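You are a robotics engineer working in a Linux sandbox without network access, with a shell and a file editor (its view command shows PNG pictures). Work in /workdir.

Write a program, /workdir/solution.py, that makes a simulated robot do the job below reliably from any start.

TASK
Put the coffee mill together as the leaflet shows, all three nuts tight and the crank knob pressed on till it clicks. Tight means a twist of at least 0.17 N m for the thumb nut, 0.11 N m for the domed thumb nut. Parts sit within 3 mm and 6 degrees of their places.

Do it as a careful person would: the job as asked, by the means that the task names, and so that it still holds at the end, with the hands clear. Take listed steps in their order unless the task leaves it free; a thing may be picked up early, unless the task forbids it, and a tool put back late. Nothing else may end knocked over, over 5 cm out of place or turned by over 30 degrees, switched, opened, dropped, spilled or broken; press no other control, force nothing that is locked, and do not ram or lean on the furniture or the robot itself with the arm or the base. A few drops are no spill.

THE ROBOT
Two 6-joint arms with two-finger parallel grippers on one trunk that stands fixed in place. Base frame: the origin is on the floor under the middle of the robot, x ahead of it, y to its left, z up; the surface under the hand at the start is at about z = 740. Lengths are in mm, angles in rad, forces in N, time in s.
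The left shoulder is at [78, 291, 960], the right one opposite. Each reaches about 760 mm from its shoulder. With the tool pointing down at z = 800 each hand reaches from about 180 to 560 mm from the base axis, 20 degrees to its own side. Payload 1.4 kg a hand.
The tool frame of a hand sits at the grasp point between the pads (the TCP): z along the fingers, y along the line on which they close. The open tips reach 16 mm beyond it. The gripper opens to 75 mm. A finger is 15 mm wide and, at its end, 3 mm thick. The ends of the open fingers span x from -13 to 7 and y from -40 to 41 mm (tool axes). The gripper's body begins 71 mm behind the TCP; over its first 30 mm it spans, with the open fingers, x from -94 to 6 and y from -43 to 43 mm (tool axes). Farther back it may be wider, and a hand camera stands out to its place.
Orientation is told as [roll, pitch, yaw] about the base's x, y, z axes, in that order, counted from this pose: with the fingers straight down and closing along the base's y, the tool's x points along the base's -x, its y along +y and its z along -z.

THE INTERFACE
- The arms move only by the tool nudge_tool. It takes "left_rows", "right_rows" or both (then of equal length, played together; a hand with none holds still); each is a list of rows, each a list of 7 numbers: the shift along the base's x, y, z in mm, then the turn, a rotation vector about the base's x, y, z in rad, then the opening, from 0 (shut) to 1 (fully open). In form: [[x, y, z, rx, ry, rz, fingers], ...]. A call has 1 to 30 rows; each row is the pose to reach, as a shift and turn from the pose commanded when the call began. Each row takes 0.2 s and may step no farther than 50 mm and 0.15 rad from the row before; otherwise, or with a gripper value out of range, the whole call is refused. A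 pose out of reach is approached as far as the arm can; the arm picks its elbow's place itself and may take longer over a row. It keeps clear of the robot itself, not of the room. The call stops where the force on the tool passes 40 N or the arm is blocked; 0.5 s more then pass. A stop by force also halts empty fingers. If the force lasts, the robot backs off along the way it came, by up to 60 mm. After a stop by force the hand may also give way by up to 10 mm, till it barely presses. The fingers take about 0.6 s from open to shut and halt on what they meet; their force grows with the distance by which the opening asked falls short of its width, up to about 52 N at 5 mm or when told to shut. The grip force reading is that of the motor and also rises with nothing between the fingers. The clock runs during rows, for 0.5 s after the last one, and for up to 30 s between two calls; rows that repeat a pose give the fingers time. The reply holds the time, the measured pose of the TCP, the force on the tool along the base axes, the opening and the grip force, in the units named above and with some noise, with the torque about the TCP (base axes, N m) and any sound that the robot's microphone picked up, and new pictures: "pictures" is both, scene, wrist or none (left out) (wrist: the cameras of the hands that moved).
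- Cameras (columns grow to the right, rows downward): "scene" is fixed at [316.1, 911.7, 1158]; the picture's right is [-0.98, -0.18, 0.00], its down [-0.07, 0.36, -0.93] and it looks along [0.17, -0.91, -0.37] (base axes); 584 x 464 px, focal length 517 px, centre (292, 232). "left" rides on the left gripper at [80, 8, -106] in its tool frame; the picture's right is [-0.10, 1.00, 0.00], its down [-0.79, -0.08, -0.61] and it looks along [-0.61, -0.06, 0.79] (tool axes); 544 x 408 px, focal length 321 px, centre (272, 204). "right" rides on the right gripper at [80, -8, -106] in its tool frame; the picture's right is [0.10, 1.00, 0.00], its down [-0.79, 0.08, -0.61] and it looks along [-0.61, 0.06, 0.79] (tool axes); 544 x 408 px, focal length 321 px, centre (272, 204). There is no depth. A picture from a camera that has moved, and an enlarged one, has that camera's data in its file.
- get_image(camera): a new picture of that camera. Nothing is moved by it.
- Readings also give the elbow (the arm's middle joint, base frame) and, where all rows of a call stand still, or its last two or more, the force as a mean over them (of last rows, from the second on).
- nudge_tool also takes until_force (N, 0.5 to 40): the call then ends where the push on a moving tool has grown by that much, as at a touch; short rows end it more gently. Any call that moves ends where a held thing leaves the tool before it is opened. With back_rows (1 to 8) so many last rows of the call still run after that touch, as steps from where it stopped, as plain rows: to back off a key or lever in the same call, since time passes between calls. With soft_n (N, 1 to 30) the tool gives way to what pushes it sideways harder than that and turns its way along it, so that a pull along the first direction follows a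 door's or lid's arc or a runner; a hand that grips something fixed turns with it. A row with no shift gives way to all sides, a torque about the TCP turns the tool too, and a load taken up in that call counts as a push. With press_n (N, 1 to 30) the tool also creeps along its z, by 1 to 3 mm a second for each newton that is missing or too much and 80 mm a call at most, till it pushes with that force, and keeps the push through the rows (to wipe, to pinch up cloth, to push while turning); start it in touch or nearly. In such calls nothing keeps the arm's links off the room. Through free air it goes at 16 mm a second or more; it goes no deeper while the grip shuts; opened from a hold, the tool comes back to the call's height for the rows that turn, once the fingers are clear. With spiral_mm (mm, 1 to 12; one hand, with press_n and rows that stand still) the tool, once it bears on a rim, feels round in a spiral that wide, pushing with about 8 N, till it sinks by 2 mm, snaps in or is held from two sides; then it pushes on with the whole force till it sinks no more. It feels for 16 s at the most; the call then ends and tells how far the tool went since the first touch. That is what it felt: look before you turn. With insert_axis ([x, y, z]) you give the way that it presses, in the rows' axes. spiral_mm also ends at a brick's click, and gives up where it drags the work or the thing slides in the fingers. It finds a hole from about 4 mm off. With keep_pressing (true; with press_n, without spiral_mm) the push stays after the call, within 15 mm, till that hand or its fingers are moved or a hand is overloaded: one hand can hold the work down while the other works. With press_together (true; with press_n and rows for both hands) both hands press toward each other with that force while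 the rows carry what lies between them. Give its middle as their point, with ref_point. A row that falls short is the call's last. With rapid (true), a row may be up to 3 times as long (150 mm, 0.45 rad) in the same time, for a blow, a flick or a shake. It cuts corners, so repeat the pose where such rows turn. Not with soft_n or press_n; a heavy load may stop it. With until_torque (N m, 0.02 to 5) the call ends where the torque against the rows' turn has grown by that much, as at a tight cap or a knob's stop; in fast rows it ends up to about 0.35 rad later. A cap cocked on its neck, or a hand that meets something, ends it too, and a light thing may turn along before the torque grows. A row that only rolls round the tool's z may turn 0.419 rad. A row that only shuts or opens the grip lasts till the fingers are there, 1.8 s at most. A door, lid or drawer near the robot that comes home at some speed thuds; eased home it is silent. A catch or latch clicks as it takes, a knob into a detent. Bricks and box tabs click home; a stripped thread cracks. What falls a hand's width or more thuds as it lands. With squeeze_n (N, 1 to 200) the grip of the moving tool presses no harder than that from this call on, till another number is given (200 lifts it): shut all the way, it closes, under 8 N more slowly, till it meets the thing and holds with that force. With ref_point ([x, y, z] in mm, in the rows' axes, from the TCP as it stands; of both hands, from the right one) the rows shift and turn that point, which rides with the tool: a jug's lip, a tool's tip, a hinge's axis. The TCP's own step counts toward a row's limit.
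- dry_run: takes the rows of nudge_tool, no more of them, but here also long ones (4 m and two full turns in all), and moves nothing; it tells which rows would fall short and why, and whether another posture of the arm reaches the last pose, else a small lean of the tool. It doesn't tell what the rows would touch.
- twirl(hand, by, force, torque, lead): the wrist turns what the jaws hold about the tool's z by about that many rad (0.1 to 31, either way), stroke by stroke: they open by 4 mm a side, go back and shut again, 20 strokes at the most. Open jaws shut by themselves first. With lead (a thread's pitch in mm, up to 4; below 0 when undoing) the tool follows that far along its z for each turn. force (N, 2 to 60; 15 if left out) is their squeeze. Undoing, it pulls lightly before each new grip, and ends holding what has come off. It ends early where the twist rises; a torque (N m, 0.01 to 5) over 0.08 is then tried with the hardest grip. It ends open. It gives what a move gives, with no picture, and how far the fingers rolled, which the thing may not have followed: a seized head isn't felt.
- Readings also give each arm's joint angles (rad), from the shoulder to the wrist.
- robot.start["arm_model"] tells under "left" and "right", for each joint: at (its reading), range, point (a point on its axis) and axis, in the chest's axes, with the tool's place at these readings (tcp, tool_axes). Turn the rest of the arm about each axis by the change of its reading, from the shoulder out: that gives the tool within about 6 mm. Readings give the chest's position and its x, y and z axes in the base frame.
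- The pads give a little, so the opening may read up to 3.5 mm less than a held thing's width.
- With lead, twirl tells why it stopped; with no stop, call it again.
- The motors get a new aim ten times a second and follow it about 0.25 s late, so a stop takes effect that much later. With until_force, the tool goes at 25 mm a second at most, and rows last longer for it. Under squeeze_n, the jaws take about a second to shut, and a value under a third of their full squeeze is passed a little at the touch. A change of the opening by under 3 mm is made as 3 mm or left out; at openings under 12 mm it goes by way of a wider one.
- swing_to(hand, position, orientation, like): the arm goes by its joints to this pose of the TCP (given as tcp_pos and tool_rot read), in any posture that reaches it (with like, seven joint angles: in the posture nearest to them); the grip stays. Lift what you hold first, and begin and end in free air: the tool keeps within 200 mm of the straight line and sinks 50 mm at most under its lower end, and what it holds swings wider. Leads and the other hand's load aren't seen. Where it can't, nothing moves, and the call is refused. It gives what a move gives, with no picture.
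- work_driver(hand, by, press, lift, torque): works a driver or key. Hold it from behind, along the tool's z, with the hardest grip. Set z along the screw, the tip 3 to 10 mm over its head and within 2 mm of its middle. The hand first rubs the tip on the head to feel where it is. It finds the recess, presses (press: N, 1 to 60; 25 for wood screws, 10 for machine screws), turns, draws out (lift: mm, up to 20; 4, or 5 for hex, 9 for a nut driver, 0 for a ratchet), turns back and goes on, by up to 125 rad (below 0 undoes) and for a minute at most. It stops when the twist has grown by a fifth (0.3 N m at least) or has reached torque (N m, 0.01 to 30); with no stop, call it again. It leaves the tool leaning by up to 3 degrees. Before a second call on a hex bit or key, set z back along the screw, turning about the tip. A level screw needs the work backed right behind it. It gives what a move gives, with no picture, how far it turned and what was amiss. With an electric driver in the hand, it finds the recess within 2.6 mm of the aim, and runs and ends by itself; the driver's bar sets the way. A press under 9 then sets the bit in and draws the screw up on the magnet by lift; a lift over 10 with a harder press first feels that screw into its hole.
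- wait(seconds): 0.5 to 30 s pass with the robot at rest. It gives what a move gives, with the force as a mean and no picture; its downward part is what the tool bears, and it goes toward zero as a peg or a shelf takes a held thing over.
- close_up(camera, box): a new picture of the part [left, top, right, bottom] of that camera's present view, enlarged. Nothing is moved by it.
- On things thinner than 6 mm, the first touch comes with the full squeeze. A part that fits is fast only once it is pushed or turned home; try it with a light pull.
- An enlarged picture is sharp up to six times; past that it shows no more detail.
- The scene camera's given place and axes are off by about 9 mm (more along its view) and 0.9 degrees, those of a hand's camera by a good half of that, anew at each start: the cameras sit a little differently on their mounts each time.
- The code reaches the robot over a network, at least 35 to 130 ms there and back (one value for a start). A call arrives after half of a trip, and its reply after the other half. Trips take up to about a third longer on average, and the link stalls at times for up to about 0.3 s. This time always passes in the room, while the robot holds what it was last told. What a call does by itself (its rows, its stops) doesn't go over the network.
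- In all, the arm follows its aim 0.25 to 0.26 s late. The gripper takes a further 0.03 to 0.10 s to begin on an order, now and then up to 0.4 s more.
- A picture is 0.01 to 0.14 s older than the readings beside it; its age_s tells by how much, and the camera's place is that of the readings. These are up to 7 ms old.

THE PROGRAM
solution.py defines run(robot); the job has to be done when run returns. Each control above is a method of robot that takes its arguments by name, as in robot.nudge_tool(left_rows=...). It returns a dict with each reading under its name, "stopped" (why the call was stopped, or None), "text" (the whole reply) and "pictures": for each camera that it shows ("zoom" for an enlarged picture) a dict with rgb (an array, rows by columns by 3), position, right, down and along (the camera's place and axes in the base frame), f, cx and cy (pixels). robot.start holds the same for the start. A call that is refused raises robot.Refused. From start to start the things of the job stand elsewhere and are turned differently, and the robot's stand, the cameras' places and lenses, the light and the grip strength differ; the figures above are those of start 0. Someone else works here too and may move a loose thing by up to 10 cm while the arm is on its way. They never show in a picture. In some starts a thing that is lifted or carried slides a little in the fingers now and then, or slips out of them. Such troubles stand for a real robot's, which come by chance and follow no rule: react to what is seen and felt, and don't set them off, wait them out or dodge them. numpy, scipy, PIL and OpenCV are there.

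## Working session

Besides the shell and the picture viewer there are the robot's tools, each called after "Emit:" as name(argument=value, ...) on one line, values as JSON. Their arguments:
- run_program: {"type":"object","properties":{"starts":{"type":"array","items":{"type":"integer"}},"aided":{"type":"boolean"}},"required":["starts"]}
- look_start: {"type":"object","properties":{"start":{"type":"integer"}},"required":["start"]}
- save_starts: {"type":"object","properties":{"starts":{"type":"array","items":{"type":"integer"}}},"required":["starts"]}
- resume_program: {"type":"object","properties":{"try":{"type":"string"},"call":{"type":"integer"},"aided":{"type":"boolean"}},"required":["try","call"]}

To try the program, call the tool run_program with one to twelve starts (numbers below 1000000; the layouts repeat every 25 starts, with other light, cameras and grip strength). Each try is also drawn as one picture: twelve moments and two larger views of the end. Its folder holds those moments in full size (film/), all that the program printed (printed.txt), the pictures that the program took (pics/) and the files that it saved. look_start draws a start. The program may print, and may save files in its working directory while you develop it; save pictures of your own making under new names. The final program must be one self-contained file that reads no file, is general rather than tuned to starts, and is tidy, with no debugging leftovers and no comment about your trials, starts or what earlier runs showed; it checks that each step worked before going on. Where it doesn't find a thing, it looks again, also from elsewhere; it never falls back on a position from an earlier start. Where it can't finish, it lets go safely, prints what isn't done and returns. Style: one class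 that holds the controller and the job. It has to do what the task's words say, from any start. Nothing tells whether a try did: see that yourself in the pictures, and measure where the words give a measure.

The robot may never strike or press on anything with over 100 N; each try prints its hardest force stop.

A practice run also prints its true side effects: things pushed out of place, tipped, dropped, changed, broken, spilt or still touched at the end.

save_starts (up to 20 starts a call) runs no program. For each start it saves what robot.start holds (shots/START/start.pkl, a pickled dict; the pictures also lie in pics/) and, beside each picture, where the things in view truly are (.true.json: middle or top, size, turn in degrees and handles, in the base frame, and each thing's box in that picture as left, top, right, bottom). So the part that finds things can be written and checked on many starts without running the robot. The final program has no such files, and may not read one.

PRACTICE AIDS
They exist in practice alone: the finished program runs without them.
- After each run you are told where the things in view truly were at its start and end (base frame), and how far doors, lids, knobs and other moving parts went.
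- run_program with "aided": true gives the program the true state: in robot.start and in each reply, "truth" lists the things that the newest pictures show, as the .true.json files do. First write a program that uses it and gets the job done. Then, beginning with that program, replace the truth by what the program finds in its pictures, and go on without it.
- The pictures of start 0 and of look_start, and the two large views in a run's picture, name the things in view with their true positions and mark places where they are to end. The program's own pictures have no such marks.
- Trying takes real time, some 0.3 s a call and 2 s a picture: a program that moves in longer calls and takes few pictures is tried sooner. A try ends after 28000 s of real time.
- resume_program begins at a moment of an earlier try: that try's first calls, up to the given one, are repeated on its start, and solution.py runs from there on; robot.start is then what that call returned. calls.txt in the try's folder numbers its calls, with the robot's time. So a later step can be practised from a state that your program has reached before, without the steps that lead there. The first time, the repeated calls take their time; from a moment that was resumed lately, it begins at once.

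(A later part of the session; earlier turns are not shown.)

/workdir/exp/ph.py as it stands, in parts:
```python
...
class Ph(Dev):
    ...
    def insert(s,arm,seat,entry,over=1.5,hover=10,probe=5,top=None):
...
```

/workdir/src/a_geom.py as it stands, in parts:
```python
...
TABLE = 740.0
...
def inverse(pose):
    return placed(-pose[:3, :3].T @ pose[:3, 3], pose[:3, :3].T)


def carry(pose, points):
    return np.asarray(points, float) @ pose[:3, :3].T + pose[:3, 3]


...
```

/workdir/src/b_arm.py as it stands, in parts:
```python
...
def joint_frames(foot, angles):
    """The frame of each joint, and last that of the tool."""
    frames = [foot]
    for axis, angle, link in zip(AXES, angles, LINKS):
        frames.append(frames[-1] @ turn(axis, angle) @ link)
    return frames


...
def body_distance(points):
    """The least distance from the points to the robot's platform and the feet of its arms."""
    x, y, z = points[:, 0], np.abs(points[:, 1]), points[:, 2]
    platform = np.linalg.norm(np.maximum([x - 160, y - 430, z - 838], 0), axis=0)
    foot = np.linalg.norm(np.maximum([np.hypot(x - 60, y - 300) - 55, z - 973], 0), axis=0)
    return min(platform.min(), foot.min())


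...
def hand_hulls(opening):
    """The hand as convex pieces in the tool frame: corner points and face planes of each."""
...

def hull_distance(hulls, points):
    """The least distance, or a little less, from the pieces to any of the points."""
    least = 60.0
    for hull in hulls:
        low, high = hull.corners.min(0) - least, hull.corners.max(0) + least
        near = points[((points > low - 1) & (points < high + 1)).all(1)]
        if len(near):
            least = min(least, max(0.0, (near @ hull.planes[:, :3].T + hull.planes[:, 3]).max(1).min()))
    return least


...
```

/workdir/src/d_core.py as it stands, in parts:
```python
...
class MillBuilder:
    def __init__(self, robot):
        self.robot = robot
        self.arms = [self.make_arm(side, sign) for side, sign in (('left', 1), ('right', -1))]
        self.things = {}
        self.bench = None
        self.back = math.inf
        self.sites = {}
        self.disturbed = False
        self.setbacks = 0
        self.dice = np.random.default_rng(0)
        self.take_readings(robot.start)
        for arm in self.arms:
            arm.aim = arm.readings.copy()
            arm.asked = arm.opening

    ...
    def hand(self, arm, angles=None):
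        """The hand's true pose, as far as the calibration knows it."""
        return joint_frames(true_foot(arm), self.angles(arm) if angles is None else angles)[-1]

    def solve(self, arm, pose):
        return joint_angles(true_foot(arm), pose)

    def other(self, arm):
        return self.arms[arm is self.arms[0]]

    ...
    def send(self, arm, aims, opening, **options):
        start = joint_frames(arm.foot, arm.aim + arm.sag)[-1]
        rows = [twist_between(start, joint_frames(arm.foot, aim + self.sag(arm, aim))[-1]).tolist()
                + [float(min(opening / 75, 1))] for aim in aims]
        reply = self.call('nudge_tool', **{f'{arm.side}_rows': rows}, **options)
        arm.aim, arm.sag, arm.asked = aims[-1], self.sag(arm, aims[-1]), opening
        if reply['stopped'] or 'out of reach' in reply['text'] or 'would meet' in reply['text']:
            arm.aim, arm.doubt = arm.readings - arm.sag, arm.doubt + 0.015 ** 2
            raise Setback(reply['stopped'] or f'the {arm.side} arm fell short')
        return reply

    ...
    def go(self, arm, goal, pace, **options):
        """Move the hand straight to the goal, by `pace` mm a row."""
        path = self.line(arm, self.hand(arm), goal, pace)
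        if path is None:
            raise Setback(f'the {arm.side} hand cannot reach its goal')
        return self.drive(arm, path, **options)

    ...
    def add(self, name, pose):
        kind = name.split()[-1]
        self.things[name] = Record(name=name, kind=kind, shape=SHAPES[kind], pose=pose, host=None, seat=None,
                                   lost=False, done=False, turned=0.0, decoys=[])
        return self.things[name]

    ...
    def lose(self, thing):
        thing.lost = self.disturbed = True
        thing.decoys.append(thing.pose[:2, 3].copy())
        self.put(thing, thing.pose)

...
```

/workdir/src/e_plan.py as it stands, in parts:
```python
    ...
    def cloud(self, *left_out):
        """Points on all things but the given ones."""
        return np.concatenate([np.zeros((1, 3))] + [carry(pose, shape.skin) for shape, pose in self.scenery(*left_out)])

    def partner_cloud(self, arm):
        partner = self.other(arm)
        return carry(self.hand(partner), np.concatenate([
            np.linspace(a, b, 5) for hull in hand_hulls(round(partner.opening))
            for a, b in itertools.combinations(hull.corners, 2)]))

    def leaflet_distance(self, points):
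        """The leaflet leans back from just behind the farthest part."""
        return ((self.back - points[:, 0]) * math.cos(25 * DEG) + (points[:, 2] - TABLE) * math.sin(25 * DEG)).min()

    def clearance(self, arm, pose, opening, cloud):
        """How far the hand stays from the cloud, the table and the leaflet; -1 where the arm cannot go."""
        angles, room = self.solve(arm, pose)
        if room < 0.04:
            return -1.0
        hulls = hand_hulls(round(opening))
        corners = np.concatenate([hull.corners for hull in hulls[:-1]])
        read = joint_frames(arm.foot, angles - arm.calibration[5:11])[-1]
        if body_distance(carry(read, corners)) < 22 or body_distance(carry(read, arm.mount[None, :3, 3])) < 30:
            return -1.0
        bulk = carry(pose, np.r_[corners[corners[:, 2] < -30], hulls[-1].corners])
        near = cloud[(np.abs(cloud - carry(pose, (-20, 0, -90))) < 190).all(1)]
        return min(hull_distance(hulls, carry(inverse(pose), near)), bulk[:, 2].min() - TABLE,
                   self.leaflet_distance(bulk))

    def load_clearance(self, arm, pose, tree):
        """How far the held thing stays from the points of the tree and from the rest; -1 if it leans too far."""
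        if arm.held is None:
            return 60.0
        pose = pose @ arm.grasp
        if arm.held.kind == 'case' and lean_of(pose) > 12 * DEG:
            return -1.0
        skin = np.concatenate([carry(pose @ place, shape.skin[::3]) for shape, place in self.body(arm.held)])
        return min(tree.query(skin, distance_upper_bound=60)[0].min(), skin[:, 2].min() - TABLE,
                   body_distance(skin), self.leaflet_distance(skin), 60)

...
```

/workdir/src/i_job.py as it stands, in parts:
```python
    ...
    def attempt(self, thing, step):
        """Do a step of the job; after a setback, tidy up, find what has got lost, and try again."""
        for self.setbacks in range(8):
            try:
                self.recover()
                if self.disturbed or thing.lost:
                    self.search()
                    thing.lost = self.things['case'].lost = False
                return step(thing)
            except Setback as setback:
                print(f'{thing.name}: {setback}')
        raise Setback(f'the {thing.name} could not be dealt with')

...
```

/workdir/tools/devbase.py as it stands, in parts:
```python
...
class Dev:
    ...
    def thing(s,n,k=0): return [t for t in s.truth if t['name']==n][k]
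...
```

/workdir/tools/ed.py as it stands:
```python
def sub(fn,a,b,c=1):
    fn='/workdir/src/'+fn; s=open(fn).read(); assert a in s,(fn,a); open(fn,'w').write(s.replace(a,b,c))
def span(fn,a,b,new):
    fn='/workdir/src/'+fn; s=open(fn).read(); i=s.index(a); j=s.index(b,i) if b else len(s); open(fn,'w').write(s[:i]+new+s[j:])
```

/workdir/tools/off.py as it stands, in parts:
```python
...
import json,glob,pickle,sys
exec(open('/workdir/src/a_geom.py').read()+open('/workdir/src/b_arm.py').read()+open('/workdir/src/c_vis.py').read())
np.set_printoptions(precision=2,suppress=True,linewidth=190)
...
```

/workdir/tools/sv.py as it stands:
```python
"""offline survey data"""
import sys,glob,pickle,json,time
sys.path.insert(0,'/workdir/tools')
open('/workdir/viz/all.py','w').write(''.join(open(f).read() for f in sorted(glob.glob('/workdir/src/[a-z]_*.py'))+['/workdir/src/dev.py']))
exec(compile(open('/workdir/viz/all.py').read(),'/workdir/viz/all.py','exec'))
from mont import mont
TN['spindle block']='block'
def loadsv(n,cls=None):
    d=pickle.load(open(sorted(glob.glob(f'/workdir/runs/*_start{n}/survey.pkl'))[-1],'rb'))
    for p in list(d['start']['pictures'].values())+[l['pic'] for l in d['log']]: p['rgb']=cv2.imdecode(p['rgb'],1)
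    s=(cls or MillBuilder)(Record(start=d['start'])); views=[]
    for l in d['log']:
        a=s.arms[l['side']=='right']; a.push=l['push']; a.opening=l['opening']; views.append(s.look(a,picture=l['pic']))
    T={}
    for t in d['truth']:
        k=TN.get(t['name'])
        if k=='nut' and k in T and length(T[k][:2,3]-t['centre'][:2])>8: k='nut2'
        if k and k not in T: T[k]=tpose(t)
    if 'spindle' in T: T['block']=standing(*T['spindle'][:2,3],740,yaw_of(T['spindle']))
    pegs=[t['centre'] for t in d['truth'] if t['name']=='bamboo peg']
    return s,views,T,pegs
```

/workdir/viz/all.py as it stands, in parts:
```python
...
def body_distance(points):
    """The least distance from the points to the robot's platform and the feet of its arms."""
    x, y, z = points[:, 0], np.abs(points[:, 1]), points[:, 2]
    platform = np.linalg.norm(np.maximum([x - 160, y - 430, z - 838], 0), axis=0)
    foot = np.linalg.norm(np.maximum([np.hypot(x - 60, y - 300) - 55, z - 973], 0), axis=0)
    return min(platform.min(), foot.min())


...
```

```bash
cd /workdir; for r in 112 115; do grep -A7 "confirm" runs/042_start$r/log.txt | awk '/confirm/{c=1;next} /=====|tighten|press_knob|^--/{c=0} c' | grep -v " case " | sed -E 's/^\[([0-9]+) [0-9]+s\] */\1 /; s/\[ +/[/g; s/  +/ /g' | cut -c1-150; echo; done
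```

```text
156 see l ring 0.99/807 d [-0.5 0.4 0.1 0.9 0.9 0. ] (364.4,136.0,818.4 y-102.5 t-0.2,0.0) T@0(373,139,818 y-23 t0)
183 see r spindle 0.90/339 d [0.5 -0.3 2.3 0.4 0.1 0.8] (368.3,136.2,802.0 y-101.6 t-0.7,-1.3) T@0(374,139,800 y-11 t0)
214 see l hopper 0.92/418 d [0.3 -0.2 -0.2 -0.1 0.2 0. ] (365.2,136.3,832.2 y-102.1 t-0.1,0.3) T@0(373,139,830 y-101 t0)
238 see l first nut 0.96/402 d [0.5 -0.3 -0.6 -0.2 -0.4 0. ] (406.4,73.5,839.5 y-102.0 t-0.3,0.3) T@0(414,77,840 y-87 t0)(484,94,740 y14 t0)
321 see l second nut 0.99/362 d [0.7 -0.7 0.9 0.4 0.3 0. ] (324.7,192.0,841.2 y-102.5 t-0.3,-0.2) T@0(414,74,834 y-115 t0)(334,198,840 y108 t0)
446 see l spindle 0.88/637 d [0.7 0.8 -0.9 0.6 -0.2 0.5] (366.9,131.3,799.6 y-101.3 t-0.2,0.1) T@0(373,133,800 y-11 t0)
447 see l lid 0.92/475 d [0.4 0.3 -0.8 0.1 -0.3 -0. ] (366.6,131.5,863.7 y-101.3 t-0.3,0.6) T@0(373,134,864 y44 t0)
472 see l spindle 0.82/787 d [-0.2 0.6 -0.2 0.5 0.2 0.6] (366.7,130.9,799.9 y-100.7 t-0.1,0.4) T@0(373,133,800 y-11 t0)
473 see l bush 1.00/245 d [0.4 0.3 0.2 0.2 0. 0. ] (366.9,131.9,886.3 y-100.7 t-0.2,0.6) T@0(373,134,886 y-75 t0)
497 see l spindle 0.85/796 d [0.5 1. -0.5 0.7 -0.3 0.7] (366.2,131.0,800.1 y-100.9 t-0.3,0.1) T@0(373,133,800 y-11 t0)
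498 see l wheel 0.97/418 d [0.1 0. -0.2 0.4 -0.2 -0. ] (366.0,131.5,896.4 y-100.9 t-0.1,0.4) T@0(373,134,896 y98 t0)
525 see l spindle 0.82/947 d [-0.3 -0.3 0.4 -0.1 0.3 -0. ] (363.9,126.4,801.5 y-100.7 t1.5,-0.4) T@0(373,133,800 y-10 t0)
526 see l crank 0.86/356 d [-0.2 -1. 3.6 0.6 0.7 -0. ] (366.2,124.7,908.7 y-100.9 t0.4,-9.0) T@0(366,91,890 y-101 t11)
554 see l spindle 0.62/1019 d [-0.4 1.8 -0.2 1.1 0.2 0.6] (365.0,132.0,800.5 y-100.0 t0.6,-1.1) T@0(373,133,800 y-14 t0)
555 see l washer 0.89/257 d [0.5 -0.9 0.2 -0. 0. 0. ] (366.5,129.5,914.9 y-100.0 t0.4,0.1) T@0(373,133,914 y-114 t10)

177 see l ring 0.92/829 d [-0.1 0.5 0. 1.2 0.1 0.1] (332.9,146.5,819.6 y-118.1 t0.4,0.1) T@0(340,143,818 y95 t0)
201 see l spindle 0.82/364 d [-1.1 0.1 2. -0. -0. -1.7] (333.5,144.9,803.2 y-120.0 t-0.4,0.1) T@0(339,142,800 y-33 t0)
356 see l hopper 0.78/405 d [0.7 0.6 -1.1 -0.2 -0.3 -0.2] (337.1,144.0,830.0 y-118.4 t0.1,0.4) T@0(341,143,830 y-119 t0)
480 see l first nut 0.97/387 d [-0.9 0.1 -0.5 0.1 0.4 0. ] (355.7,73.8,840.9 y-118.2 t-0.3,-0.0) T@0(572,265,740 y134 t0)(360,72,840 y138 t0)
567 see l second nut 0.97/380 d [0.7 -0.5 -0.2 0.1 0.2 0. ] (313.6,214.4,840.7 y-117.5 t-0.2,-0.0) T@0(320,212,840 y136 t0)(362,71,834 y116 t0)
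683 see l spindle 0.93/661 d [-0.1 0.7 0.3 0.4 -0. -3.5] (337.2,142.1,801.3 y-122.0 t0.3,-0.3) T@0(342,139,800 y-33 t0)
684 see l lid 0.98/494 d [-0.2 0.1 0.3 0.3 0.2 -0. ] (337.6,141.7,865.3 y-122.0 t0.6,-0.1) T@0(342,139,864 y156 t0)
711 see l spindle 0.88/718 d [0.1 -0.4 0. -0.3 -0.1 -0.6] (337.5,141.0,800.8 y-123.4 t0.2,0.4) T@0(342,139,800 y-33 t0)
712 see l bush 0.99/247 d [-0.1 0.3 0.3 -0. -0.1 0. ] (337.6,141.9,887.0 y-123.4 t0.1,0.2) T@0(342,139,886 y83 t0)
735 see l spindle 0.82/798 d [0.2 -0.2 -0.3 -0. -0.1 -0.2] (337.1,141.2,801.2 y-123.8 t0.5,-0.0) T@0(342,139,800 y-33 t0)
736 see l wheel 0.98/415 d [0.4 0. -0.2 -0.2 -0.3 0. ] (338.2,141.3,897.2 y-123.8 t0.2,0.2) T@0(343,139,896 y-61 t0)
766 see l spindle 0.78/815 d [0.9 0.4 0.5 0.3 -0.6 1.9] (338.5,142.5,801.3 y-123.5 t-0.2,-0.5) T@0(342,138,800 y-34 t1)
767 see l crank 0.85/535 d [-0.2 0.7 2.2 0.9 -0.4 0.1] (338.2,142.5,907.0 y-123.4 t-4.4,-7.7) T@0(318,103,890 y-124 t10)
807 see r spindle 0.84/998 d [-0.4 -0.8 0.3 -0.3 0.1 0.4] (337.1,139.8,802.8 y-122.2 t0.0,0.4) T@0(342,139,800 y-32 t0)
808 see r washer 0.84/277 d [-0.2 -0.6 1.3 0.1 -0. 0. ] (337.1,140.3,917.7 y-122.2 t-0.1,0.1) T@0(343,139,914 y-33 t9)
833 see r spindle 0.83/919 d [-1. -0.2 1. 0.3 0.3 -0.3] (336.7,143.3,800.9 y-122.7 t0.2,-0.6) T@0(342,140,800 y-32 t0)
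834 see r dome 0.97/435 d [-0.6 -1.3 1.2 -0.5 0.1 0. ] (337.0,141.6,925.1 y-122.7 t0.0,0.2) T@0(342,140,924 y-48 t0)
973 see l spindle 0.50/797 d [-0.3 -0.4 0.7 -0.1 -0.1 0.4] (337.6,140.9,801.8 y-123.3 t-0.2,-0.2) T@0(343,138,800 y-44 t1)
974 see l crank 0.33/412 d [-2.5 1.7 -1.1 1. -0.5 -2. ] (335.3,142.4,904.1 y-124.7 t-5.4,-8.1) T@0(313,108,898 y-134 t4)
975 see l knob 0.06/202 d [2.6 1.3 0.4 -0. 0. 0. ] (294.9,70.8,898.7 y-122.7 t-4.6,-7.4) T@0(301,23,733 y-89 t126)
```

```bash
cd /workdir; sed -n 120,260p src/a_geom.py; sed -n 1,40p src/c_wfind.py
```

```text
def box(x0, x1, y0, y1, z0, z1):
    return Record(round=False, low=np.array([x0, y0, z0], float), high=np.array([x1, y1, z1], float))


def lathe(profile, frame=np.eye(4), rims=None):
    """A solid of revolution from (radius, z) pairs; rims names those that are sharp edges."""
    r, z = np.array(profile, float).T
    return Record(round=True, r=r, z=z, frame=frame, rims=range(len(r)) if rims is None else rims)


def disc(radius, z0, z1, x=0.0, y=0.0):
    return lathe([(radius, z0), (radius, z1)], shift(x, y))


def inside(solid, points, margin):
    if not solid.round:
        return ((points > solid.low - margin) & (points < solid.high + margin)).all(-1)
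    local = carry(inverse(solid.frame), points)
    z = local[..., 2]
    near = np.hypot(local[..., 0], local[..., 1]) < np.interp(z, solid.z, solid.r) + margin
    return near & (z > solid.z[0] - margin) & (z < solid.z[-1] + margin)


def filled(shape, points, margin=-0.15):
    result = np.zeros(points.shape[:-1], bool)
    for solid in shape.solids:
        result |= inside(solid, points, margin)
    for hole in shape.holes:
        result &= ~inside(hole, points, -margin)
    return result


def segment(a, b, step):
    """Points along a straight edge, and its direction at each."""
    size = length(b - a)
    count = round(size / step)
    share = (np.arange(count) + 0.5) / max(count, 1)
    return a + (b - a) * share[:, None], np.tile((b - a) / max(size, 1e-9), (count, 1))


def circle(radius, z, step):
    angle = np.linspace(0, 2 * math.pi, max(12, int(2 * math.pi * radius / step)), endpoint=False)
    cos, sin = np.cos(angle), np.sin(angle)
    return np.c_[radius * cos, radius * sin, np.full(len(angle), z)], np.c_[-sin, cos, 0 * cos]


def solid_edges(solid, eye, step):
    """The sharp edges of a solid and, if an eye is given, its contours as seen from there."""
    if not solid.round:
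        corners = [np.array(c) for c in itertools.product(*zip(solid.low, solid.high))]
        return [segment(a, b, step) for a, b in itertools.combinations(corners, 2) if (a != b).sum() == 1]
    r, z = solid.r, solid.z
    found = [circle(r[i], z[i], step) for i in solid.rims]
    if eye is not None:
        eye = carry(inverse(solid.frame), eye)
        for i in np.flatnonzero(np.diff(z) > 0.5):
            cos = (r[i] + (r[i + 1] - r[i]) / (z[i + 1] - z[i]) * (eye[2] - z[i])) / (length(eye[:2]) + 1e-6)
            for side in (-1, 1) if abs(cos) < 1 else ():
                angle = math.atan2(eye[1], eye[0]) + side * math.acos(cos)
                out = np.array([math.cos(angle), math.sin(angle)])
                found.append(segment(np.r_[out * r[i], z[i]], np.r_[out * r[i + 1], z[i + 1]], step))
    return [(carry(solid.frame, p), d @ solid.frame[:3, :3].T) for p, d in found]


def shape_edges(shape, eye, step):
    found = [e for s in shape.solids for e in solid_edges(s, eye, step)]
    found += [e for s in shape.holes for e in solid_edges(s, None, step)]
    return np.concatenate([e[0] for e in found]), np.concatenate([e[1] for e in found])


def solid_skin(solid, step):
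    """Points all over the surface of a solid."""
    def spread(a, b):
        return np.linspace(a, b, 2 + int(np.linalg.norm(np.subtract(b, a)) / step))
    if not solid.round:
        grid = np.stack(np.meshgrid(*map(spread, solid.low, solid.high)), -1).reshape(-1, 3)
        return grid[~inside(solid, grid, -0.01)]
    profile = np.c_[np.r_[0, solid.r, 0], np.r_[solid.z[0], solid.z, solid.z[-1]]]
    rings = [circle(r, z, step)[0] for a, b in zip(profile, profile[1:]) for r, z in spread(a, b)[1:]]
    return carry(solid.frame, np.concatenate(rings))


def make_shape(solids, holes=(), step=4.0):
    shape = Record(solids=list(solids), holes=list(holes))
    skin = np.concatenate([solid_skin(s, step) for s in shape.solids + shape.holes])
    shape.skin = skin[filled(shape, skin, 0.05)]
    shape.pieces = [points[ConvexHull(points).vertices] for points in (solid_skin(s, 6) for s in shape.solids)]
    shape.low, shape.high = shape.skin.min(0), shape.skin.max(0)
    shape.middle = (shape.low + shape.high) / 2
    shape.reach = np.linalg.norm(shape.skin - shape.middle, axis=1).max() + 1
    corners = shape.skin[ConvexHull(shape.skin[:, :2]).vertices]
    shape.outline = np.concatenate([np.linspace(a, b, 1 + int(length(b - a) / 12), endpoint=False)
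                                    for a, b in zip(corners, np.roll(corners, 1, 0))])
    return shape


# ---------------------------------------------------------------- the mill's parts

STUDS = [(52.5, 52.5), (-52.5, -52.5)]
FRONTWARD = shift(z=23) @ turn(0, math.pi / 2)
CRANK_ARM = 84.5
SHAPES = {
    'case': make_shape(
        [box(-73, 73, -73, 73, 0.2, 8.8), box(-65, 65, -65, 65, 8.8, 89), box(-25.5, 25.5, -65.3, -65, 58, 76)]
        + [disc(2.9, 89, 107.5, *stud) for stud in STUDS],
        [box(-30.4, 30.4, -65, 32, 8.8, 51), disc(22.5, 77, 89), disc(5.7, 58, 77)], step=5),
    'drawer': make_shape(
        [box(-29, 29, -33, 62, 0.3, 39.5), box(-35, 35, -40, -33, 0.3, 46.3),
         lathe([(3.7, 40), (3.7, 53.5)], FRONTWARD), lathe([(8.5, 53.5), (8.5, 61.7)], FRONTWARD)],
        [box(-25, 25, -33, 58.5, 4, 39.5)]),
    'ring': make_shape([disc(21.9, 0.3, 23.7)], [lathe([(14.4, 0.3), (14.4, 20.8), (17.5, 23.7)])]),
    'spindle': make_shape(
        [disc(4.9, 0.3, 17), lathe([(13.7, 17), (7.5, 37.3)]), disc(4.9, 37.3, 102.5),
         box(-3.4, 3.4, -3.4, 3.4, 102.5, 113.2), disc(3, 113.2, 129.6)], step=3),
    'hopper': make_shape(
        [box(-63, 63, -63, 63, 0.2, 3.5), lathe([(26, 3.5), (38.3, 31), (38.4, 40.2)], rims=[0, 2])],
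        [lathe([(21.7, 0.2), (35.2, 31), (35.3, 40.2)], rims=[0, 2])]
        + [disc(3.6, 0.2, 3.5, *stud) for stud in STUDS]),
    'nut': make_shape([disc(7.9, 0.3, 12.4), disc(11, 12.4, 23.7)], [disc(3.2, 0.3, 23.7)], step=3),
    'lid': make_shape([disc(30, 0.3, 5.6), disc(39.5, 5.6, 9.2), disc(10.9, 9.2, 22)], [disc(5.5, 0.3, 22)]),
    'bush': make_shape([disc(9, 0.5, 9.5)], [disc(5.55, 0.5, 9.5)], step=3),
    'wheel': make_shape([disc(18, 0.5, 7.5)], [disc(5.55, 0.5, 7.5)]),
    'crank': make_shape(
        [disc(10.8, 0.3, 10), box(8, 79, -5.5, 5.5, 0.3, 6), disc(8.9, 0.3, 6.3, CRANK_ARM),
         disc(3.9, 6.3, 20.8, CRANK_ARM)], [box(-3.8, 3.8, -3.8, 3.8, 0.3, 10)], step=3),
    'washer': make_shape([disc(10, 0.5, 2.5)], [disc(3.55, 0.5, 2.5)], step=3),
    'dome': make_shape(
        [disc(12, 0.3, 14.4), lathe([(9.4, 14.4), (8.2, 18.5), (5, 22), (0.1, 23)], rims=[0])], step=3),
    'knob': make_shape(
        [lathe([(9.1, 0.3), (8.5, 7), (13.7, 14), (15.3, 20), (14.6, 26), (10.9, 31), (7.6, 33.2)],
               rims=[0, 6])], step=3),
    'block': make_shape([box(-25, 25, -76, 24, 0.3, 25), box(-3.5, 3.5, -67, -37, 25, 33)]),
    'rack': make_shape(
        [box(-127, 127, -44, 44, 0.3, 20)] + [disc(6, 20, 125 if x > 100 else 98, x, y)
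                                              for x in range(-105, 106, 42) for y in (-22, 22)], step=7),
}




# ---------------------------------------------------------------- searching the table

CELL = 2.0
WHOLE_TABLE = np.array([(130.0, -420.0), (790.0, 560.0)])
# Colours against the table's, as logarithms of red / green, blue / green and green: mean and spread.
RED = ((1.05, -0.17, -1.5), (0.3, 0.25, 0.8))
BRASS = ((0.25, -1.1, -0.6), (0.17, 0.4, 0.7))
BLUE = ((-0.42, 0.58, -1.2), (0.25, 0.22, 0.7))
BLACK = ((0.0, 0.03, -1.4), (0.07, 0.14, 0.45))
STEEL = ((0.0, 0.0, -0.3), (0.07, 0.14, 0.7))
WOOD = ((0.36, -0.35, -1.2), (0.16, 0.35, 0.7))
DARK_WOOD = ((0.19, -0.08, -1.1), (0.08, 0.16, 0.4))
LABEL = ((0.18, -0.55, -0.27), (0.04, 0.15, 0.17))
# For each kind of thing: its colour, into how many like sectors it divides as seen from above
# (0 if it is round), and the score from which it counts as found.
LOOKS = {'lid': (BRASS, 0, 1.2), 'hopper': (RED, 4, 1.1), 'case': (WOOD, 4, 0.8), 'rack': (WOOD, 2, 0.7),
         'drawer': (WOOD, 1, 1.1), 'block': (WOOD, 1, 0.9), 'ring': (BLACK, 0, 1.2), 'wheel': (BLACK, 0, 1.2),
         'knob': (DARK_WOOD, 0, 1.1), 'nut': (BRASS, 0, 1.2), 'bush': (BLUE, 0, 1.2), 'crank': (STEEL, 1, 1.0),
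         'dome': (STEEL, 0, 1.1), 'washer': (BRASS, 0, 1.2)}
# How far a close look may correct a thing's pose, where that differs from the rule: shifts and turns.
DOUBTS = {'case': (6, 6, 3, 0.02, 0.02, 0.03), 'spindle': (4, 4, 2, 0.008, 0.008, 0.05),
          'crank': (4, 4, 2, 0.015, 0.03, 0.08)}
HIDDEN_CASE = 4, 4, 1.5, 0.002, 0.002, 0.0005
ON_THE_BLOCK = {'spindle': shift(z=8), 'washer': shift(0, -52, 33)}
# Places to look from: bearing and distance from the arm's foot, the hand's yaw and pitch, its opening.
VIEWPOINTS = {'left': [(30, 320, -90, 0, 40), (30, 260, -60, 30, 20), (0, 410, -95, 0, 0), (-15, 320, 90, 0, 0),
                       (-30, 320, -30, 0, 0), (-60, 260, 60, 30, 0)],
              'right': [(0, 320, 60, 15, 40), (30, 320, -90, 0, 20), (60, 320, -60, 30, 0), (45, 320, 80, 0, 0),
                        (25, 410, 70, 10, 0), (10, 320, 30, 20, 0)]}


def uncovered(view, blockers):
    """A mask of the pixels that neither the robot nor the (shape, pose) pairs cover."""
    ground = on_level(view, np.dstack(np.meshgrid(*[np.arange(2, size - 2) for size in view.size])), TABLE)
    mask = np.pad(~behind_platform(ground, view.camera[:3, 3]), 2).astype(np.uint8)
    pieces = [carry(view.tool, hull.corners) for hull in view.hulls[:-1]]
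    for piece in pieces + [carry(pose, piece) for shape, pose in blockers for piece in shape.pieces]:
        piece = piece[carry(inverse(view.camera), piece)[:, 2] > 10]
```

```bash
cd /workdir; grep -h -c "left the tool" runs/04[23]_start*/log.txt | tr '\n' ' '; echo; grep -c " pick " runs/04[23]_start*/log.txt | tr '\n' ' '; echo; grep -B8 -A1 "SETBACK.*left the tool" runs/04[23]_start*/log.txt | sed -E 's/runs.04._start//; s/.log.txt//; s/\[ +/[/g; s/  +/ /g; s/ d \[[^]]*\]//' | grep -v "held (\|weigh" | cut -c1-200; grep -h SETBACK runs/04[23]_start*/log.txt | cut -d' ' -f4-12 | sort | uniq -c | sort -rn
```

```text
0 0 4 0 0 0 0 0 0 0 0 0 0 0 0 
runs/042_start112/log.txt:15 runs/042_start114/log.txt:1 runs/042_start115/log.txt:29 runs/043_start100/log.txt:6 runs/043_start102/log.txt:4 runs/043_start103/log.txt:2 runs/043_start104/log.txt:7 runs/043_start106/log.txt:1 runs/043_start107/log.txt:4 runs/043_start108/log.txt:1 runs/043_start110/log.txt:2 runs/043_start111/log.txt:1 runs/043_start113/log.txt:9 runs/043_start114/log.txt:1 runs/043_start122/log.txt:4 
115-[99 299s] see r first nut* 0.99/319 (249.9,289.4,782.1 y14.9 t-0.1,-0.2) T@0(572,265,740 y134 t0)(257,289,779 y169 t1)
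115-[101 303s] let_go (246,285,772 y60 p41)
115-[105 307s] see r first nut 0.96/327 (250.9,294.1,744.5 y15.0 t0.1,0.6) T@0(572,265,740 y134 t0)(258,292,740 y169 t0)
115-[105 307s] pick left case (396,266,841 y-4 p13)
115-[109 317s] see l case 0.89/494 (395.0,219.9,741.0 y-93.8 t-0.0,0.3) T@0(403,215,740 y-95 t0)
115-[112 323s] grip l {'squeeze_n': 200} 42.0 (396,263,840 y-4 p13)
115-[114 326s] !! nudge_tool stopped in row 7 (left hand): the held thing left the tool; the commanded pose is now the measured one ['stopped in row 7 (left hand): the held thing left the tool; the co
115:[114 326s] SETBACK case stopped in row 7 (left hand): the held thing left the tool; the commanded pose is now the measured one < finish_case settle_case stand_case pick withdraw withdraw go drive 
115-[115 327s] grip l {'squeeze_n': 200} 0.0 (411,261,905 y-3 p18)
--
115-[296 644s] pick left hopper (516,516,790 y30 p13)
115-[299 650s] see l hopper 0.64/708 (540.0,484.3,741.4 y105.2 t-1.0,-1.0) T@0(549,477,740 y-166 t0)
115-[300 650s] SETBACK hopper the hopper lies the other way round < finish_part fit fetch pick
115-[302 655s] see l case 0.76/1459 (334.7,146.4,741.8 y-118.2 t0.0,0.3) T@0(340,143,740 y-119 t0)
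115-[302 655s] pick left hopper (569,463,790 y60 p26)
115-[305 661s] see l hopper 0.70/562 (540.1,484.1,740.7 y-165.1 t-0.6,-1.3) T@0(549,477,740 y-166 t0)
115-[309 666s] grip l {'squeeze_n': 200} 3.2 (573,463,791 y60 p25)
115-[311 670s] !! nudge_tool stopped in row 7 (left hand): the held thing left the tool; the commanded pose is now the measured one ['stopped in row 7 (left hand): the held thing left the tool; the co
115:[311 670s] SETBACK hopper stopped in row 7 (left hand): the held thing left the tool; the commanded pose is now the measured one < finish_part fit fetch pick withdraw withdraw go drive send
115-[312 671s] grip l {'squeeze_n': 200} 0.0 (576,464,843 y60 p26)
      6 drawer neither hand can push the drawer < finish_drawer
      5 drawer the left arm fell short < finish_drawer put_drawer_in
      4 knob there is no free spot for the knob
      4 dome there is no free spot for the dome
      3 knob the right arm fell short < finish_part press_knob
      2 hopper the hopper lies the other way round <
      2 drawer the case is not where it was <
      1 knob the knob is not on the crank <
      1 hopper the hopper does not go on < finish_part
      1 hopper the fingers missed the hopper < finish_part fit
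      1 hopper stopped in row 7 (left hand): the held
      1 first nut the left arm fell short < finish_part
      1 first nut the first nut does not go on
      1 drawer something has been moved < finish_drawer put_drawer_in dock_case
      1 dome the dome does not go on < finish_part
      1 case stopped in row 7 (left hand): the held
      1 case something has been moved < finish_case settle_case stand_case
```

```bash
cd /workdir; sed -n 40,170p src/c_wfind.py
```

```text
        piece = piece[carry(inverse(view.camera), piece)[:, 2] > 10]
        if len(piece):
            cv2.fillConvexPoly(mask, cv2.convexHull(project(view, piece).astype(np.int32)), 0)
    return cv2.erode(mask, np.ones((5, 5), np.uint8)).astype(np.float32)


def level_grid(area, z, cell):
    return np.dstack(np.broadcast_arrays(*np.meshgrid(*[np.arange(*span, cell) for span in area.T]), z))


def tints(view):
    """The picture's colours against the table's, which is the commonest light grey on its level."""
    logs = np.log(view.rgb.astype(np.float32) + 4)
    pixels = project(view, level_grid(WHOLE_TABLE, TABLE, 8))
    seen = sample(logs, pixels)[sample(uncovered(view, ()), pixels) > 0.5]
    grey = seen[np.ptp(seen, axis=1) < 0.3]
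    if len(grey) > 20:
        logs -= np.median(grey[grey[:, 1] > np.percentile(grey[:, 1], 95) - 0.35], axis=0)
    return np.dstack([logs[..., 0] - logs[..., 1], logs[..., 2] - logs[..., 1], logs[..., 1]])


def colour_match(view, colour):
    """How well each pixel fits a colour; steel is as grey as the table, and is told by its glints."""
    if view.tints is None:
        view.tints = tints(view)
    match = 1 / (1 + (((view.tints - np.float32(colour[0])) / np.float32(colour[1])) ** 2 @ np.float32([0.25] * 3)) ** 2)
    if colour is STEEL:
        light = cv2.GaussianBlur(view.tints[..., 2], (0, 0), 0.8)
        contrast = cv2.morphologyEx(light, cv2.MORPH_GRADIENT, np.ones((5, 5), np.uint8))
        match *= np.clip(contrast / 0.25 - 0.4, 0, 1)
    return match


@functools.lru_cache(maxsize=None)
def top_pattern(kind):
    """What a thing shows from above, height by height: level edges, its bulk and the moat round it."""
    def some(points, count):
        return points[np.random.default_rng(0).permutation(len(points))[:count]]
    shape = SHAPES[kind]
    points, directions = shape_edges(shape, None, max(2.0, shape.reach / 9))
    keep = (np.abs(directions[:, 2]) < 0.01) & (points[:, 2] > 2)
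    keep &= ~behind_shape(shape, np.eye(4), points, shape.middle + (0, 0, 1e5))
    points, directions, levels = points[keep], directions[keep], []
    while len(points) > 0.15 * keep.sum():
        z = max(np.unique(points[:, 2]), key=lambda z: (np.abs(points[:, 2] - z) < 1).sum())
        here = np.abs(points[:, 2] - z) < 1
        grid = level_grid(np.array([shape.low[:2] - 16, shape.high[:2] + 16]), z - 1.5, 1.5).reshape(-1, 3)
        bulk = np.any([inside(solid, grid, -1) for solid in shape.solids], axis=0)
        gap = cKDTree(shape.skin[:, :2]).query(grid[:, :2])[0]
        levels.append(Record(z=z, edge=points[here], normals=directions[here][:, [1, 0, 2]] * (-1, 1, 0),
                             bulk=some(grid[bulk], 24), moat=some(grid[(gap > 10) & (gap < 16)], 24)))
        points, directions = points[~here], directions[~here]
    return levels


def plan_layer(views, masks, matches, area, z):
    """The views' mean on a level grid, in three planes: two for edge directions, one for the colour."""
    grid = level_grid(area, z, CELL).astype(np.float32)
    total, weights = 0, 0.35
    for view, mask, match in zip(views, masks, matches):
        local = cv2.transform(grid, inverse(view.camera)[:3])
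        depth = np.maximum(local[..., 2], 1)
        pixels = np.dstack([local[..., i] / depth * float(view.f) + float(view.centre[i]) for i in (0, 1)])
        weight = sample(mask, pixels) * np.minimum(1, (350 / depth) ** 2)
        field = edge_field(sample(view.image, pixels), 0.6)
        total = total + weight * np.array([field[..., 0], field[..., 1], sample(match, pixels)])
        weights = weights + weight
    return total / weights


def pattern_scores(levels, layers, pose, reach):
    """How well the pattern, turned about the pose's origin, fits at each cell that is `reach` from the rim."""
    rows, columns = np.array(layers[0].shape[1:]) - 2 * reach
    scores = np.zeros((rows, columns), np.float32)
    edge_count = sum(len(level.edge) for level in levels)
    for level, layer in zip(levels, layers):
        directions = doubled(level.normals @ pose[:3, :3].T) / edge_count
        share = len(level.edge) / edge_count / 24
        for plane, points, weights in ((0, level.edge, directions[:, 0]), (1, level.edge, directions[:, 1]),
                                       (2, level.bulk, 0.6 * share), (2, level.moat, -0.5 * share)):
            cells = np.round(carry(pose, points)[:, :2] / CELL).astype(int) + reach
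            for (i, j), weight in zip(cells, np.broadcast_to(weights, len(cells))):
                cv2.scaleAdd(layer[plane, j:j + rows, i:i + columns], weight, scores, scores)
    return scores


def vote(views, kind, blockers=(), area=WHOLE_TABLE, z=TABLE, count=3):
    """The likeliest places of a thing that stands upright with its middle in the area: (score, pose) pairs."""
    shape, levels, (colour, sectors, _) = SHAPES[kind], top_pattern(kind), LOOKS[kind]
    radius = np.linalg.norm((shape.skin - shape.middle)[:, :2], axis=1).max()
    reach = int((radius + 18) / CELL)
    masks, matches = [uncovered(view, blockers) for view in views], [colour_match(view, colour) for view in views]
    wider = area + np.array([[-reach], [reach]]) * CELL
    layers = [plan_layer(views, masks, matches, wider, z + level.z) for level in levels]
    poses = [turn(2, yaw) @ shift(*-shape.middle[:2])
             for yaw in (np.arange(0, 2 * math.pi / sectors, 6 / radius) if sectors else [0.0])]
    scores = np.array([pattern_scores(levels, layers, pose, reach) for pose in poses])
    best, found = scores.max(0), []
    for _ in range(count):
        _, score, _, (i, j) = cv2.minMaxLoc(best)
        found.append((score, shift(*area[0] + CELL * np.array([i, j]), z) @ poses[scores[:, j, i].argmax()]))
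        cv2.circle(best, (i, j), int(radius / CELL) + 3, -1, -1)
    return found


def label_seen(views, pose, blockers):
    """Above zero if the views show the case's label on its front, below zero if they show plain wood there."""
    points = carry(pose, [(x, -66, z) for x in range(-18, 19, 9) for z in (62, 67, 72)])
    matches = []
    for view in views:
        eye = carry(inverse(pose), view.camera[:3, 3]) - (0, -66, 67)
        if -eye[1] > 0.3 * length(eye):
            seen = in_sight(view, points, blockers)
            matches += list(sample(colour_match(view, LABEL), project(view, points))[seen, 0] - 0.3)
    return sum(matches) / (len(matches) + 10)


def look_alikes(kind, pose):
    """The poses that a view from above hardly tells from this one."""
    middle, sectors = shift(*SHAPES[kind].middle), LOOKS[kind][1]
    return [pose @ middle @ turn(2, yaw) @ inverse(middle)
            for yaw in np.linspace(0, 2 * math.pi, max(sectors, 2) if sectors else 1, endpoint=False)]
```

```bash
cd /workdir; cat tools/ed.py; cat tools/dry.py; python - <<'E'
import sys; sys.path.insert(0,'tools')
from ed import *
sub('b_arm','''    """The least distance from the points to the robot's platform and the feet of its arms."""
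    x, y, z = points[:, 0], np.abs(points[:, 1]), points[:, 2]
    platform = np.linalg.norm(np.maximum([x - 160, y - 430, z - 838], 0), axis=0)
    foot = np.linalg.norm(np.maximum([np.hypot(x - 60, y - 300) - 55, z - 973], 0), axis=0)
''','''    """The least distance from the points to what the robot keeps free round its platform and its arms' feet."""
    x, y, z = points[:, 0], np.abs(points[:, 1]), points[:, 2]
    platform = np.linalg.norm(np.maximum([x - 161, y - 430, z - 856], 0), axis=0)
    foot = np.linalg.norm(np.maximum([np.hypot(x - 60, y - 300) - 58, z - 973], 0), axis=0)
''')
E
```

```text
def sub(fn,a,b,c=1):
    fn='/workdir/src/'+fn; s=open(fn).read(); assert a in s,(fn,a); open(fn,'w').write(s.replace(a,b,c))
def span(fn,a,b,new):
    fn='/workdir/src/'+fn; s=open(fn).read(); i=s.index(a); j=s.index(b,i) if b else len(s); open(fn,'w').write(s[:i]+new+s[j:])
"""offline kinematic dry run: dry.py [-v] starts"""
from sv import *
import io,contextlib
V='-v' in sys.argv
class Dry(MillBuilder):
    t=0; depth=0
    def log(s,*a):
        s.lines.append(f'[{s.t:.0f}s c{time.process_time()-s.c0:.0f}]'+' '*s.depth+' '.join(map(str,a)))
        if V: print(s.lines[-1],file=sys.stderr)
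    def call(s,control,**a):
        s.t+=.15
        if control!='nudge_tool': return {}
        arm=s.arms['right_rows' in a]; rows=a[arm.side+'_rows']; s.t+=.5+.2*len(rows); op=rows[-1][6]*75; r={'stopped':None,'text':''}
        if abs(op-arm.asked)>1:
            s.t+=.6; arm.opening=op
            if op==0 and a.get('squeeze_n'):
                s.t+=.5; arm.opening=s.w-1 if arm.side=='left' or s.cur.kind!='knob' or s.cur.host is None else 40
                r['heard']='snap'
        return r
    def drive(s,arm,path,opening=None,touching=False,rest=1,**o):
        r=super().drive(arm,path,opening,True,rest,**o); arm.push=np.zeros(6); arm.readings=path[-1]-arm.calibration[5:11]; arm.aim=arm.readings.copy()
        if o.get('rapid') and touching:
            arm.twist=.05+max(0,s.cur.turned-6.2)*8 ; arm.twist=min(arm.twist,.25 if not s.hard else .4)
        return r
    def grip(s,arm,opening,**o):
        s.hard=o.get('squeeze_n')==200; return super().grip(arm,opening,**o)
    def shows(s,arm,thing):
        lens=make_view(s.robot.start['pictures'][arm.side],s.hand(arm)@camera_mount(arm),s.hand(arm),arm.opening); o=s.scenery(thing)
        return len(outline(lens,s.body(thing),thing.pose,o,spacing=2).pixels)
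    def sight(s,arm,thing,radius=10,spread=None):
        n=s.shows(arm,thing); s.t+=.2
        if n<40: s.log('POORVIEW',thing.name,n,arm.side,hs(s.hand(arm)))
        return thing.pose if n>=10 else None
    def sight_among(s,arm,thing,poses,spread):
        return s.sight(arm,thing)
    def sight_held(s,arm):
        n=s.shows(arm,arm.held); s.t+=.2
        if n<25: s.log('POORVIEW held',arm.held.name,n)
    def locate(s,arm,thing,radius=10,recheck=False): super().locate(arm,thing)
    def review(s,arm): s.t+=.2
    def travel(s,arm,goal,opening=None,**o):
        try: return super().travel(arm,goal,opening,**o)
        except Setback:
            from t9 import why
            w=arm.opening if arm.held else max(opening or 0,arm.opening); cloud=np.r_[s.cloud(*[arm.held] if arm.held else []),s.partner_cloud(arm)]; tree=cKDTree(cloud)
            f=lambda p:(why(s,arm,p,w,cloud).round(),round(s.load_clearance(arm,p,tree)))
            s.log('NOWAY from',hs(s.hand(arm)),*f(s.hand(arm)),'to',hs(goal),*f(goal))
            if V:
                R=[]
                for path in s.routes(arm,s.angles(arm),s.solve(arm,goal)[0]):
                    P=[s.hand(arm,a) for a in path]; P=[p for p in P if min(length((p-goal)[:3,3]),length((p-P[0])[:3,3]))>60] or P
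                    g=[min(s.clearance(arm,p,w,cloud),s.load_clearance(arm,p,tree)) for p in P]; R.append((min(g),len(R),P[np.argmin(g)]))
                g,i,p=max(R,key=lambda r:r[0]); s.log(' best',round(g),i,hs(p),*f(p))
            raise
    def search(s):
        for t in s.things.values(): t.lost=False
        s.disturbed=False
    def survey(s): s.t=60
    def pick(s,arm,t,g): s.cur=t; s.w=g.width; s.log('pick',arm.side,t.name,hs(t.pose@g.pose)); super().pick(arm,t,g)
    def attempt(s,thing,step):
        s.log('=====',thing.name); s.cur=thing
        def logged(t):
            try: return step(t)
            except Setback as e: s.nset=getattr(s,'nset',0)+1; assert s.nset<5,'too many'; s.log('SETBACK',thing.name,e,'<',' '.join(f.name for f in traceback.extract_tb(e.__traceback__)[1:] if f.name!='wrapper')); raise
        return super().attempt(thing,logged)
def tr(name,show=None,result=None):
    def wrapper(s,*a,**k):
        if show: s.log(name,show(s,*a,**k))
        s.depth+=1
        try: r=getattr(MillBuilder,name)(s,*a,**k)
        finally: s.depth-=1
        if result: s.log(name,'->',result(r))
        return r
    setattr(Dry,name,wrapper)
tr('set_down',lambda s,arm,p,h=None:ps(p)); tr('let_go',lambda s,arm,*a:hs(s.hand(arm))); tr('relay',lambda s,t:t.name)
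tr('choose_site',None,ps); tr('choose_dock',None,ps); tr('free_arc',None,lambda r:np.array(r)/DEG); tr('slide_on',lambda s,*a:'')
def setup(n,cls=Dry):
    s,views,T,pegs=loadsv(n,cls); d=pickle.load(open(f'/workdir/viz/cal{n}.pkl','rb')); s.lines=[]; s.c0=time.process_time()
    s.things=d['things']
    for a,c in zip(s.arms,d['cal']): a.calibration=c; a.aim=a.readings.copy(); a.asked=a.opening
    for t in s.loose():
        t.shape=SHAPES[t.kind]
        k={'first nut':'nut','second nut':'nut2'}.get(t.name,t.name)
        if k in T: s.put(t,d['M']@T[k])
        t.lost=False
    o=np.concatenate([carry(t.pose,t.shape.outline) for t in s.loose()])
    s.bench,s.back=ConvexHull(o[:,:2]).equations,o[:,0].max()+10
    return s
if __name__=='__main__':
  for n in [int(a) for a in sys.argv[1:] if a!='-v']:
    s=setup(n); s.log('case',ps(s.things['case'].pose)); b=io.StringIO()
    try:
        with contextlib.redirect_stdout(b): s.build()
    except Exception: s.log('CRASH',traceback.format_exc()[-900:] if getattr(s,'nset',0)<5 else 'too many')
    open(f'/workdir/viz/dry{n}.txt','w').write('\n'.join(s.lines))
    c=lambda k:sum(k in l for l in s.lines)
    print(n,f'{s.t:.0f}s cpu{time.process_time()-s.c0:.0f}','relays',c('relay'),'casemoves',c(' case ('),'setbacks',c('SETBACK'),'poor',c('POORVIEW'),'crash',c('CRASH'),b.getvalue().split('\n')[-2:][0][:70],flush=True)Traceback (most recent call last):
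  File "<stdin>", line 3, in <module>
  File "/workdir/tools/ed.py", line 2, in sub
    fn='/workdir/src/'+fn; s=open(fn).read(); assert a in s,(fn,a); open(fn,'w').write(s.replace(a,b,c))
                             ~~~~^^^^
FileNotFoundError: [Errno 2] No such file or directory: '/workdir/src/b_arm'
```

```bash
cd /workdir; python - <<'E'
import sys; sys.path.insert(0,'tools')
from ed import *
sub('b_arm.py','''    """The least distance from the points to the robot's platform and the feet of its arms."""
    x, y, z = points[:, 0], np.abs(points[:, 1]), points[:, 2]
    platform = np.linalg.norm(np.maximum([x - 160, y - 430, z - 838], 0), axis=0)
    foot = np.linalg.norm(np.maximum([np.hypot(x - 60, y - 300) - 55, z - 973], 0), axis=0)
''','''    """The least distance from the points to what the robot keeps free round its platform and its arms' feet."""
    x, y, z = points[:, 0], np.abs(points[:, 1]), points[:, 2]
    platform = np.linalg.norm(np.maximum([x - 161, y - 430, z - 856], 0), axis=0)
    foot = np.linalg.norm(np.maximum([np.hypot(x - 60, y - 300) - 58, z - 973], 0), axis=0)
''')
sub('b_arm.py','''def hull_distance(''','''@functools.lru_cache(maxsize=None)
def hand_wires(opening):
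    """Points all over the hand without its camera."""
    return np.unique(np.concatenate([np.linspace(a, b, 5) for hull in hand_hulls(opening)[:-1]
                                     for a, b in itertools.combinations(hull.corners, 2)]).round(), axis=0)


def hull_distance(''')
span('e_plan.py','''        partner = self.other(arm)
''','''    def leaflet_distance''','''        partner = self.other(arm)
        return carry(self.hand(partner), np.r_[hand_wires(round(partner.opening)), hand_hulls(0)[-1].corners])

''')
span('e_plan.py','''        """How far the hand stays from the cloud, the table''','''    def load_clearance''','''        """How far the hand stays from the cloud, the table, the leaflet and the robot; -1 where it cannot go."""
        angles, room = self.solve(arm, pose)
        if room < 0.04:
            return -1.0
        hulls, wires = hand_hulls(round(opening)), hand_wires(round(opening))
        read = joint_frames(arm.foot, angles - arm.calibration[5:11])[-1]
        body = 60.0 if read[0, 3] > 420 else min(body_distance(carry(read, wires)) - 9,
                                                 body_distance(carry(read, [(87, 9 * arm.sign, -124)])) - 25)
        if body < self.shyness:
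            return -1.0
        bulk = carry(pose, np.concatenate([hull.corners[hull.corners[:, 2] < -30] for hull in hulls]))
        near = cloud[(np.abs(cloud - carry(pose, (-20, 0, -90))) < 190).all(1)]
        return min(hull_distance(hulls, carry(inverse(pose), near)), bulk[:, 2].min() - TABLE,
                   self.leaflet_distance(bulk), body - self.shyness)

''')
sub('d_core.py','''        self.setbacks = 0
''','''        self.setbacks = 0
        self.shyness = 0.0
''')
sub('d_core.py','''            arm.aim, arm.doubt = arm.readings - arm.sag, arm.doubt + 0.015 ** 2
''','''            arm.aim, arm.doubt = arm.readings - arm.sag, arm.doubt + 0.015 ** 2
            self.shyness += 9 * ("the robot's body" in reply['text'])
''')
sub('d_core.py','lost=False, done=False,','lost=False, fitted=False, done=False,')
sub('d_core.py','''        thing.lost = self.disturbed = True
''','''        thing.lost = self.disturbed = True
        thing.fitted = thing.done and thing.kind == 'case'
''') if 0 else None
sub('i_job.py','''        for self.setbacks in range(8):
            try:
''','''        for self.setbacks in range(8):
            self.shyness *= 0.6 if self.setbacks else 0
            try:
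''')
E
grep -n "partner_cloud\|why" tools/t9.py | head; cat tools/t9.py | head -20; cat tools/sv.py
```

```text
2:def why(s,arm,pose,opening,cloud):
12:    L=sorted([(-(w:=np.min([why(s,arm,p@g.pose,g.opening,cloud) for p in lift_from(upright(t.pose))],0)).min(),arm.side[0],pi,hs(t.pose@g.pose),str(w.round())) for arm in s.arms for g in r.grasps for pi in [g.handicap]])
from sv import *
def why(s,arm,pose,opening,cloud):
    angles,room=s.solve(arm,pose); hulls=hand_hulls(round(opening))
    corners=np.concatenate([h.corners for h in hulls[:-1]]); read=joint_frames(arm.foot,angles-arm.calibration[5:11])[-1]
    bulk=carry(pose,np.r_[corners[corners[:,2]<-30],hulls[-1].corners]); near=cloud[(np.abs(cloud-carry(pose,(-20,0,-90)))<190).all(1)]
    return np.array([(room-.07)*100+4,body_distance(carry(read,corners))-18,body_distance(carry(read,arm.mount[None,:3,3]))-26,hull_distance(hulls,carry(inverse(pose),near)),bulk[:,2].min()-TABLE,s.leaflet_distance(bulk)])
if __name__=='__main__':
  from top import *
  for a in sys.argv[1:]:
    n,name=a.split(':'); name={'n1':'first nut','n2':'second nut'}.get(name,name); s=setup(int(n)); t=s.things[name]; r=GRIPS[t.kind]; cloud=s.cloud(t,*([s.things['spindle']] if name=='washer' else []))
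    print(a,ps(t.pose),'dist',[round(length((t.pose-x.foot)[:2,3])) for x in s.arms],'back',round(s.back))
    L=sorted([(-(w:=np.min([why(s,arm,p@g.pose,g.opening,cloud) for p in lift_from(upright(t.pose))],0)).min(),arm.side[0],pi,hs(t.pose@g.pose),str(w.round())) for arm in s.arms for g in r.grasps for pi in [g.handicap]])
    for l in L[:2]: print('   ',*l[1:])
"""offline survey data"""
import sys,glob,pickle,json,time
sys.path.insert(0,'/workdir/tools')
open('/workdir/viz/all.py','w').write(''.join(open(f).read() for f in sorted(glob.glob('/workdir/src/[a-z]_*.py'))+['/workdir/src/dev.py']))
exec(compile(open('/workdir/viz/all.py').read(),'/workdir/viz/all.py','exec'))
from mont import mont
TN['spindle block']='block'
def loadsv(n,cls=None):
    d=pickle.load(open(sorted(glob.glob(f'/workdir/runs/*_start{n}/survey.pkl'))[-1],'rb'))
    for p in list(d['start']['pictures'].values())+[l['pic'] for l in d['log']]: p['rgb']=cv2.imdecode(p['rgb'],1)
    s=(cls or MillBuilder)(Record(start=d['start'])); views=[]
    for l in d['log']:
        a=s.arms[l['side']=='right']; a.push=l['push']; a.opening=l['opening']; views.append(s.look(a,picture=l['pic']))
    T={}
    for t in d['truth']:
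        k=TN.get(t['name'])
        if k=='nut' and k in T and length(T[k][:2,3]-t['centre'][:2])>8: k='nut2'
        if k and k not in T: T[k]=tpose(t)
    if 'spindle' in T: T['block']=standing(*T['spindle'][:2,3],740,yaw_of(T['spindle']))
    pegs=[t['centre'] for t in d['truth'] if t['name']=='bamboo peg']
    return s,views,T,pegs
```

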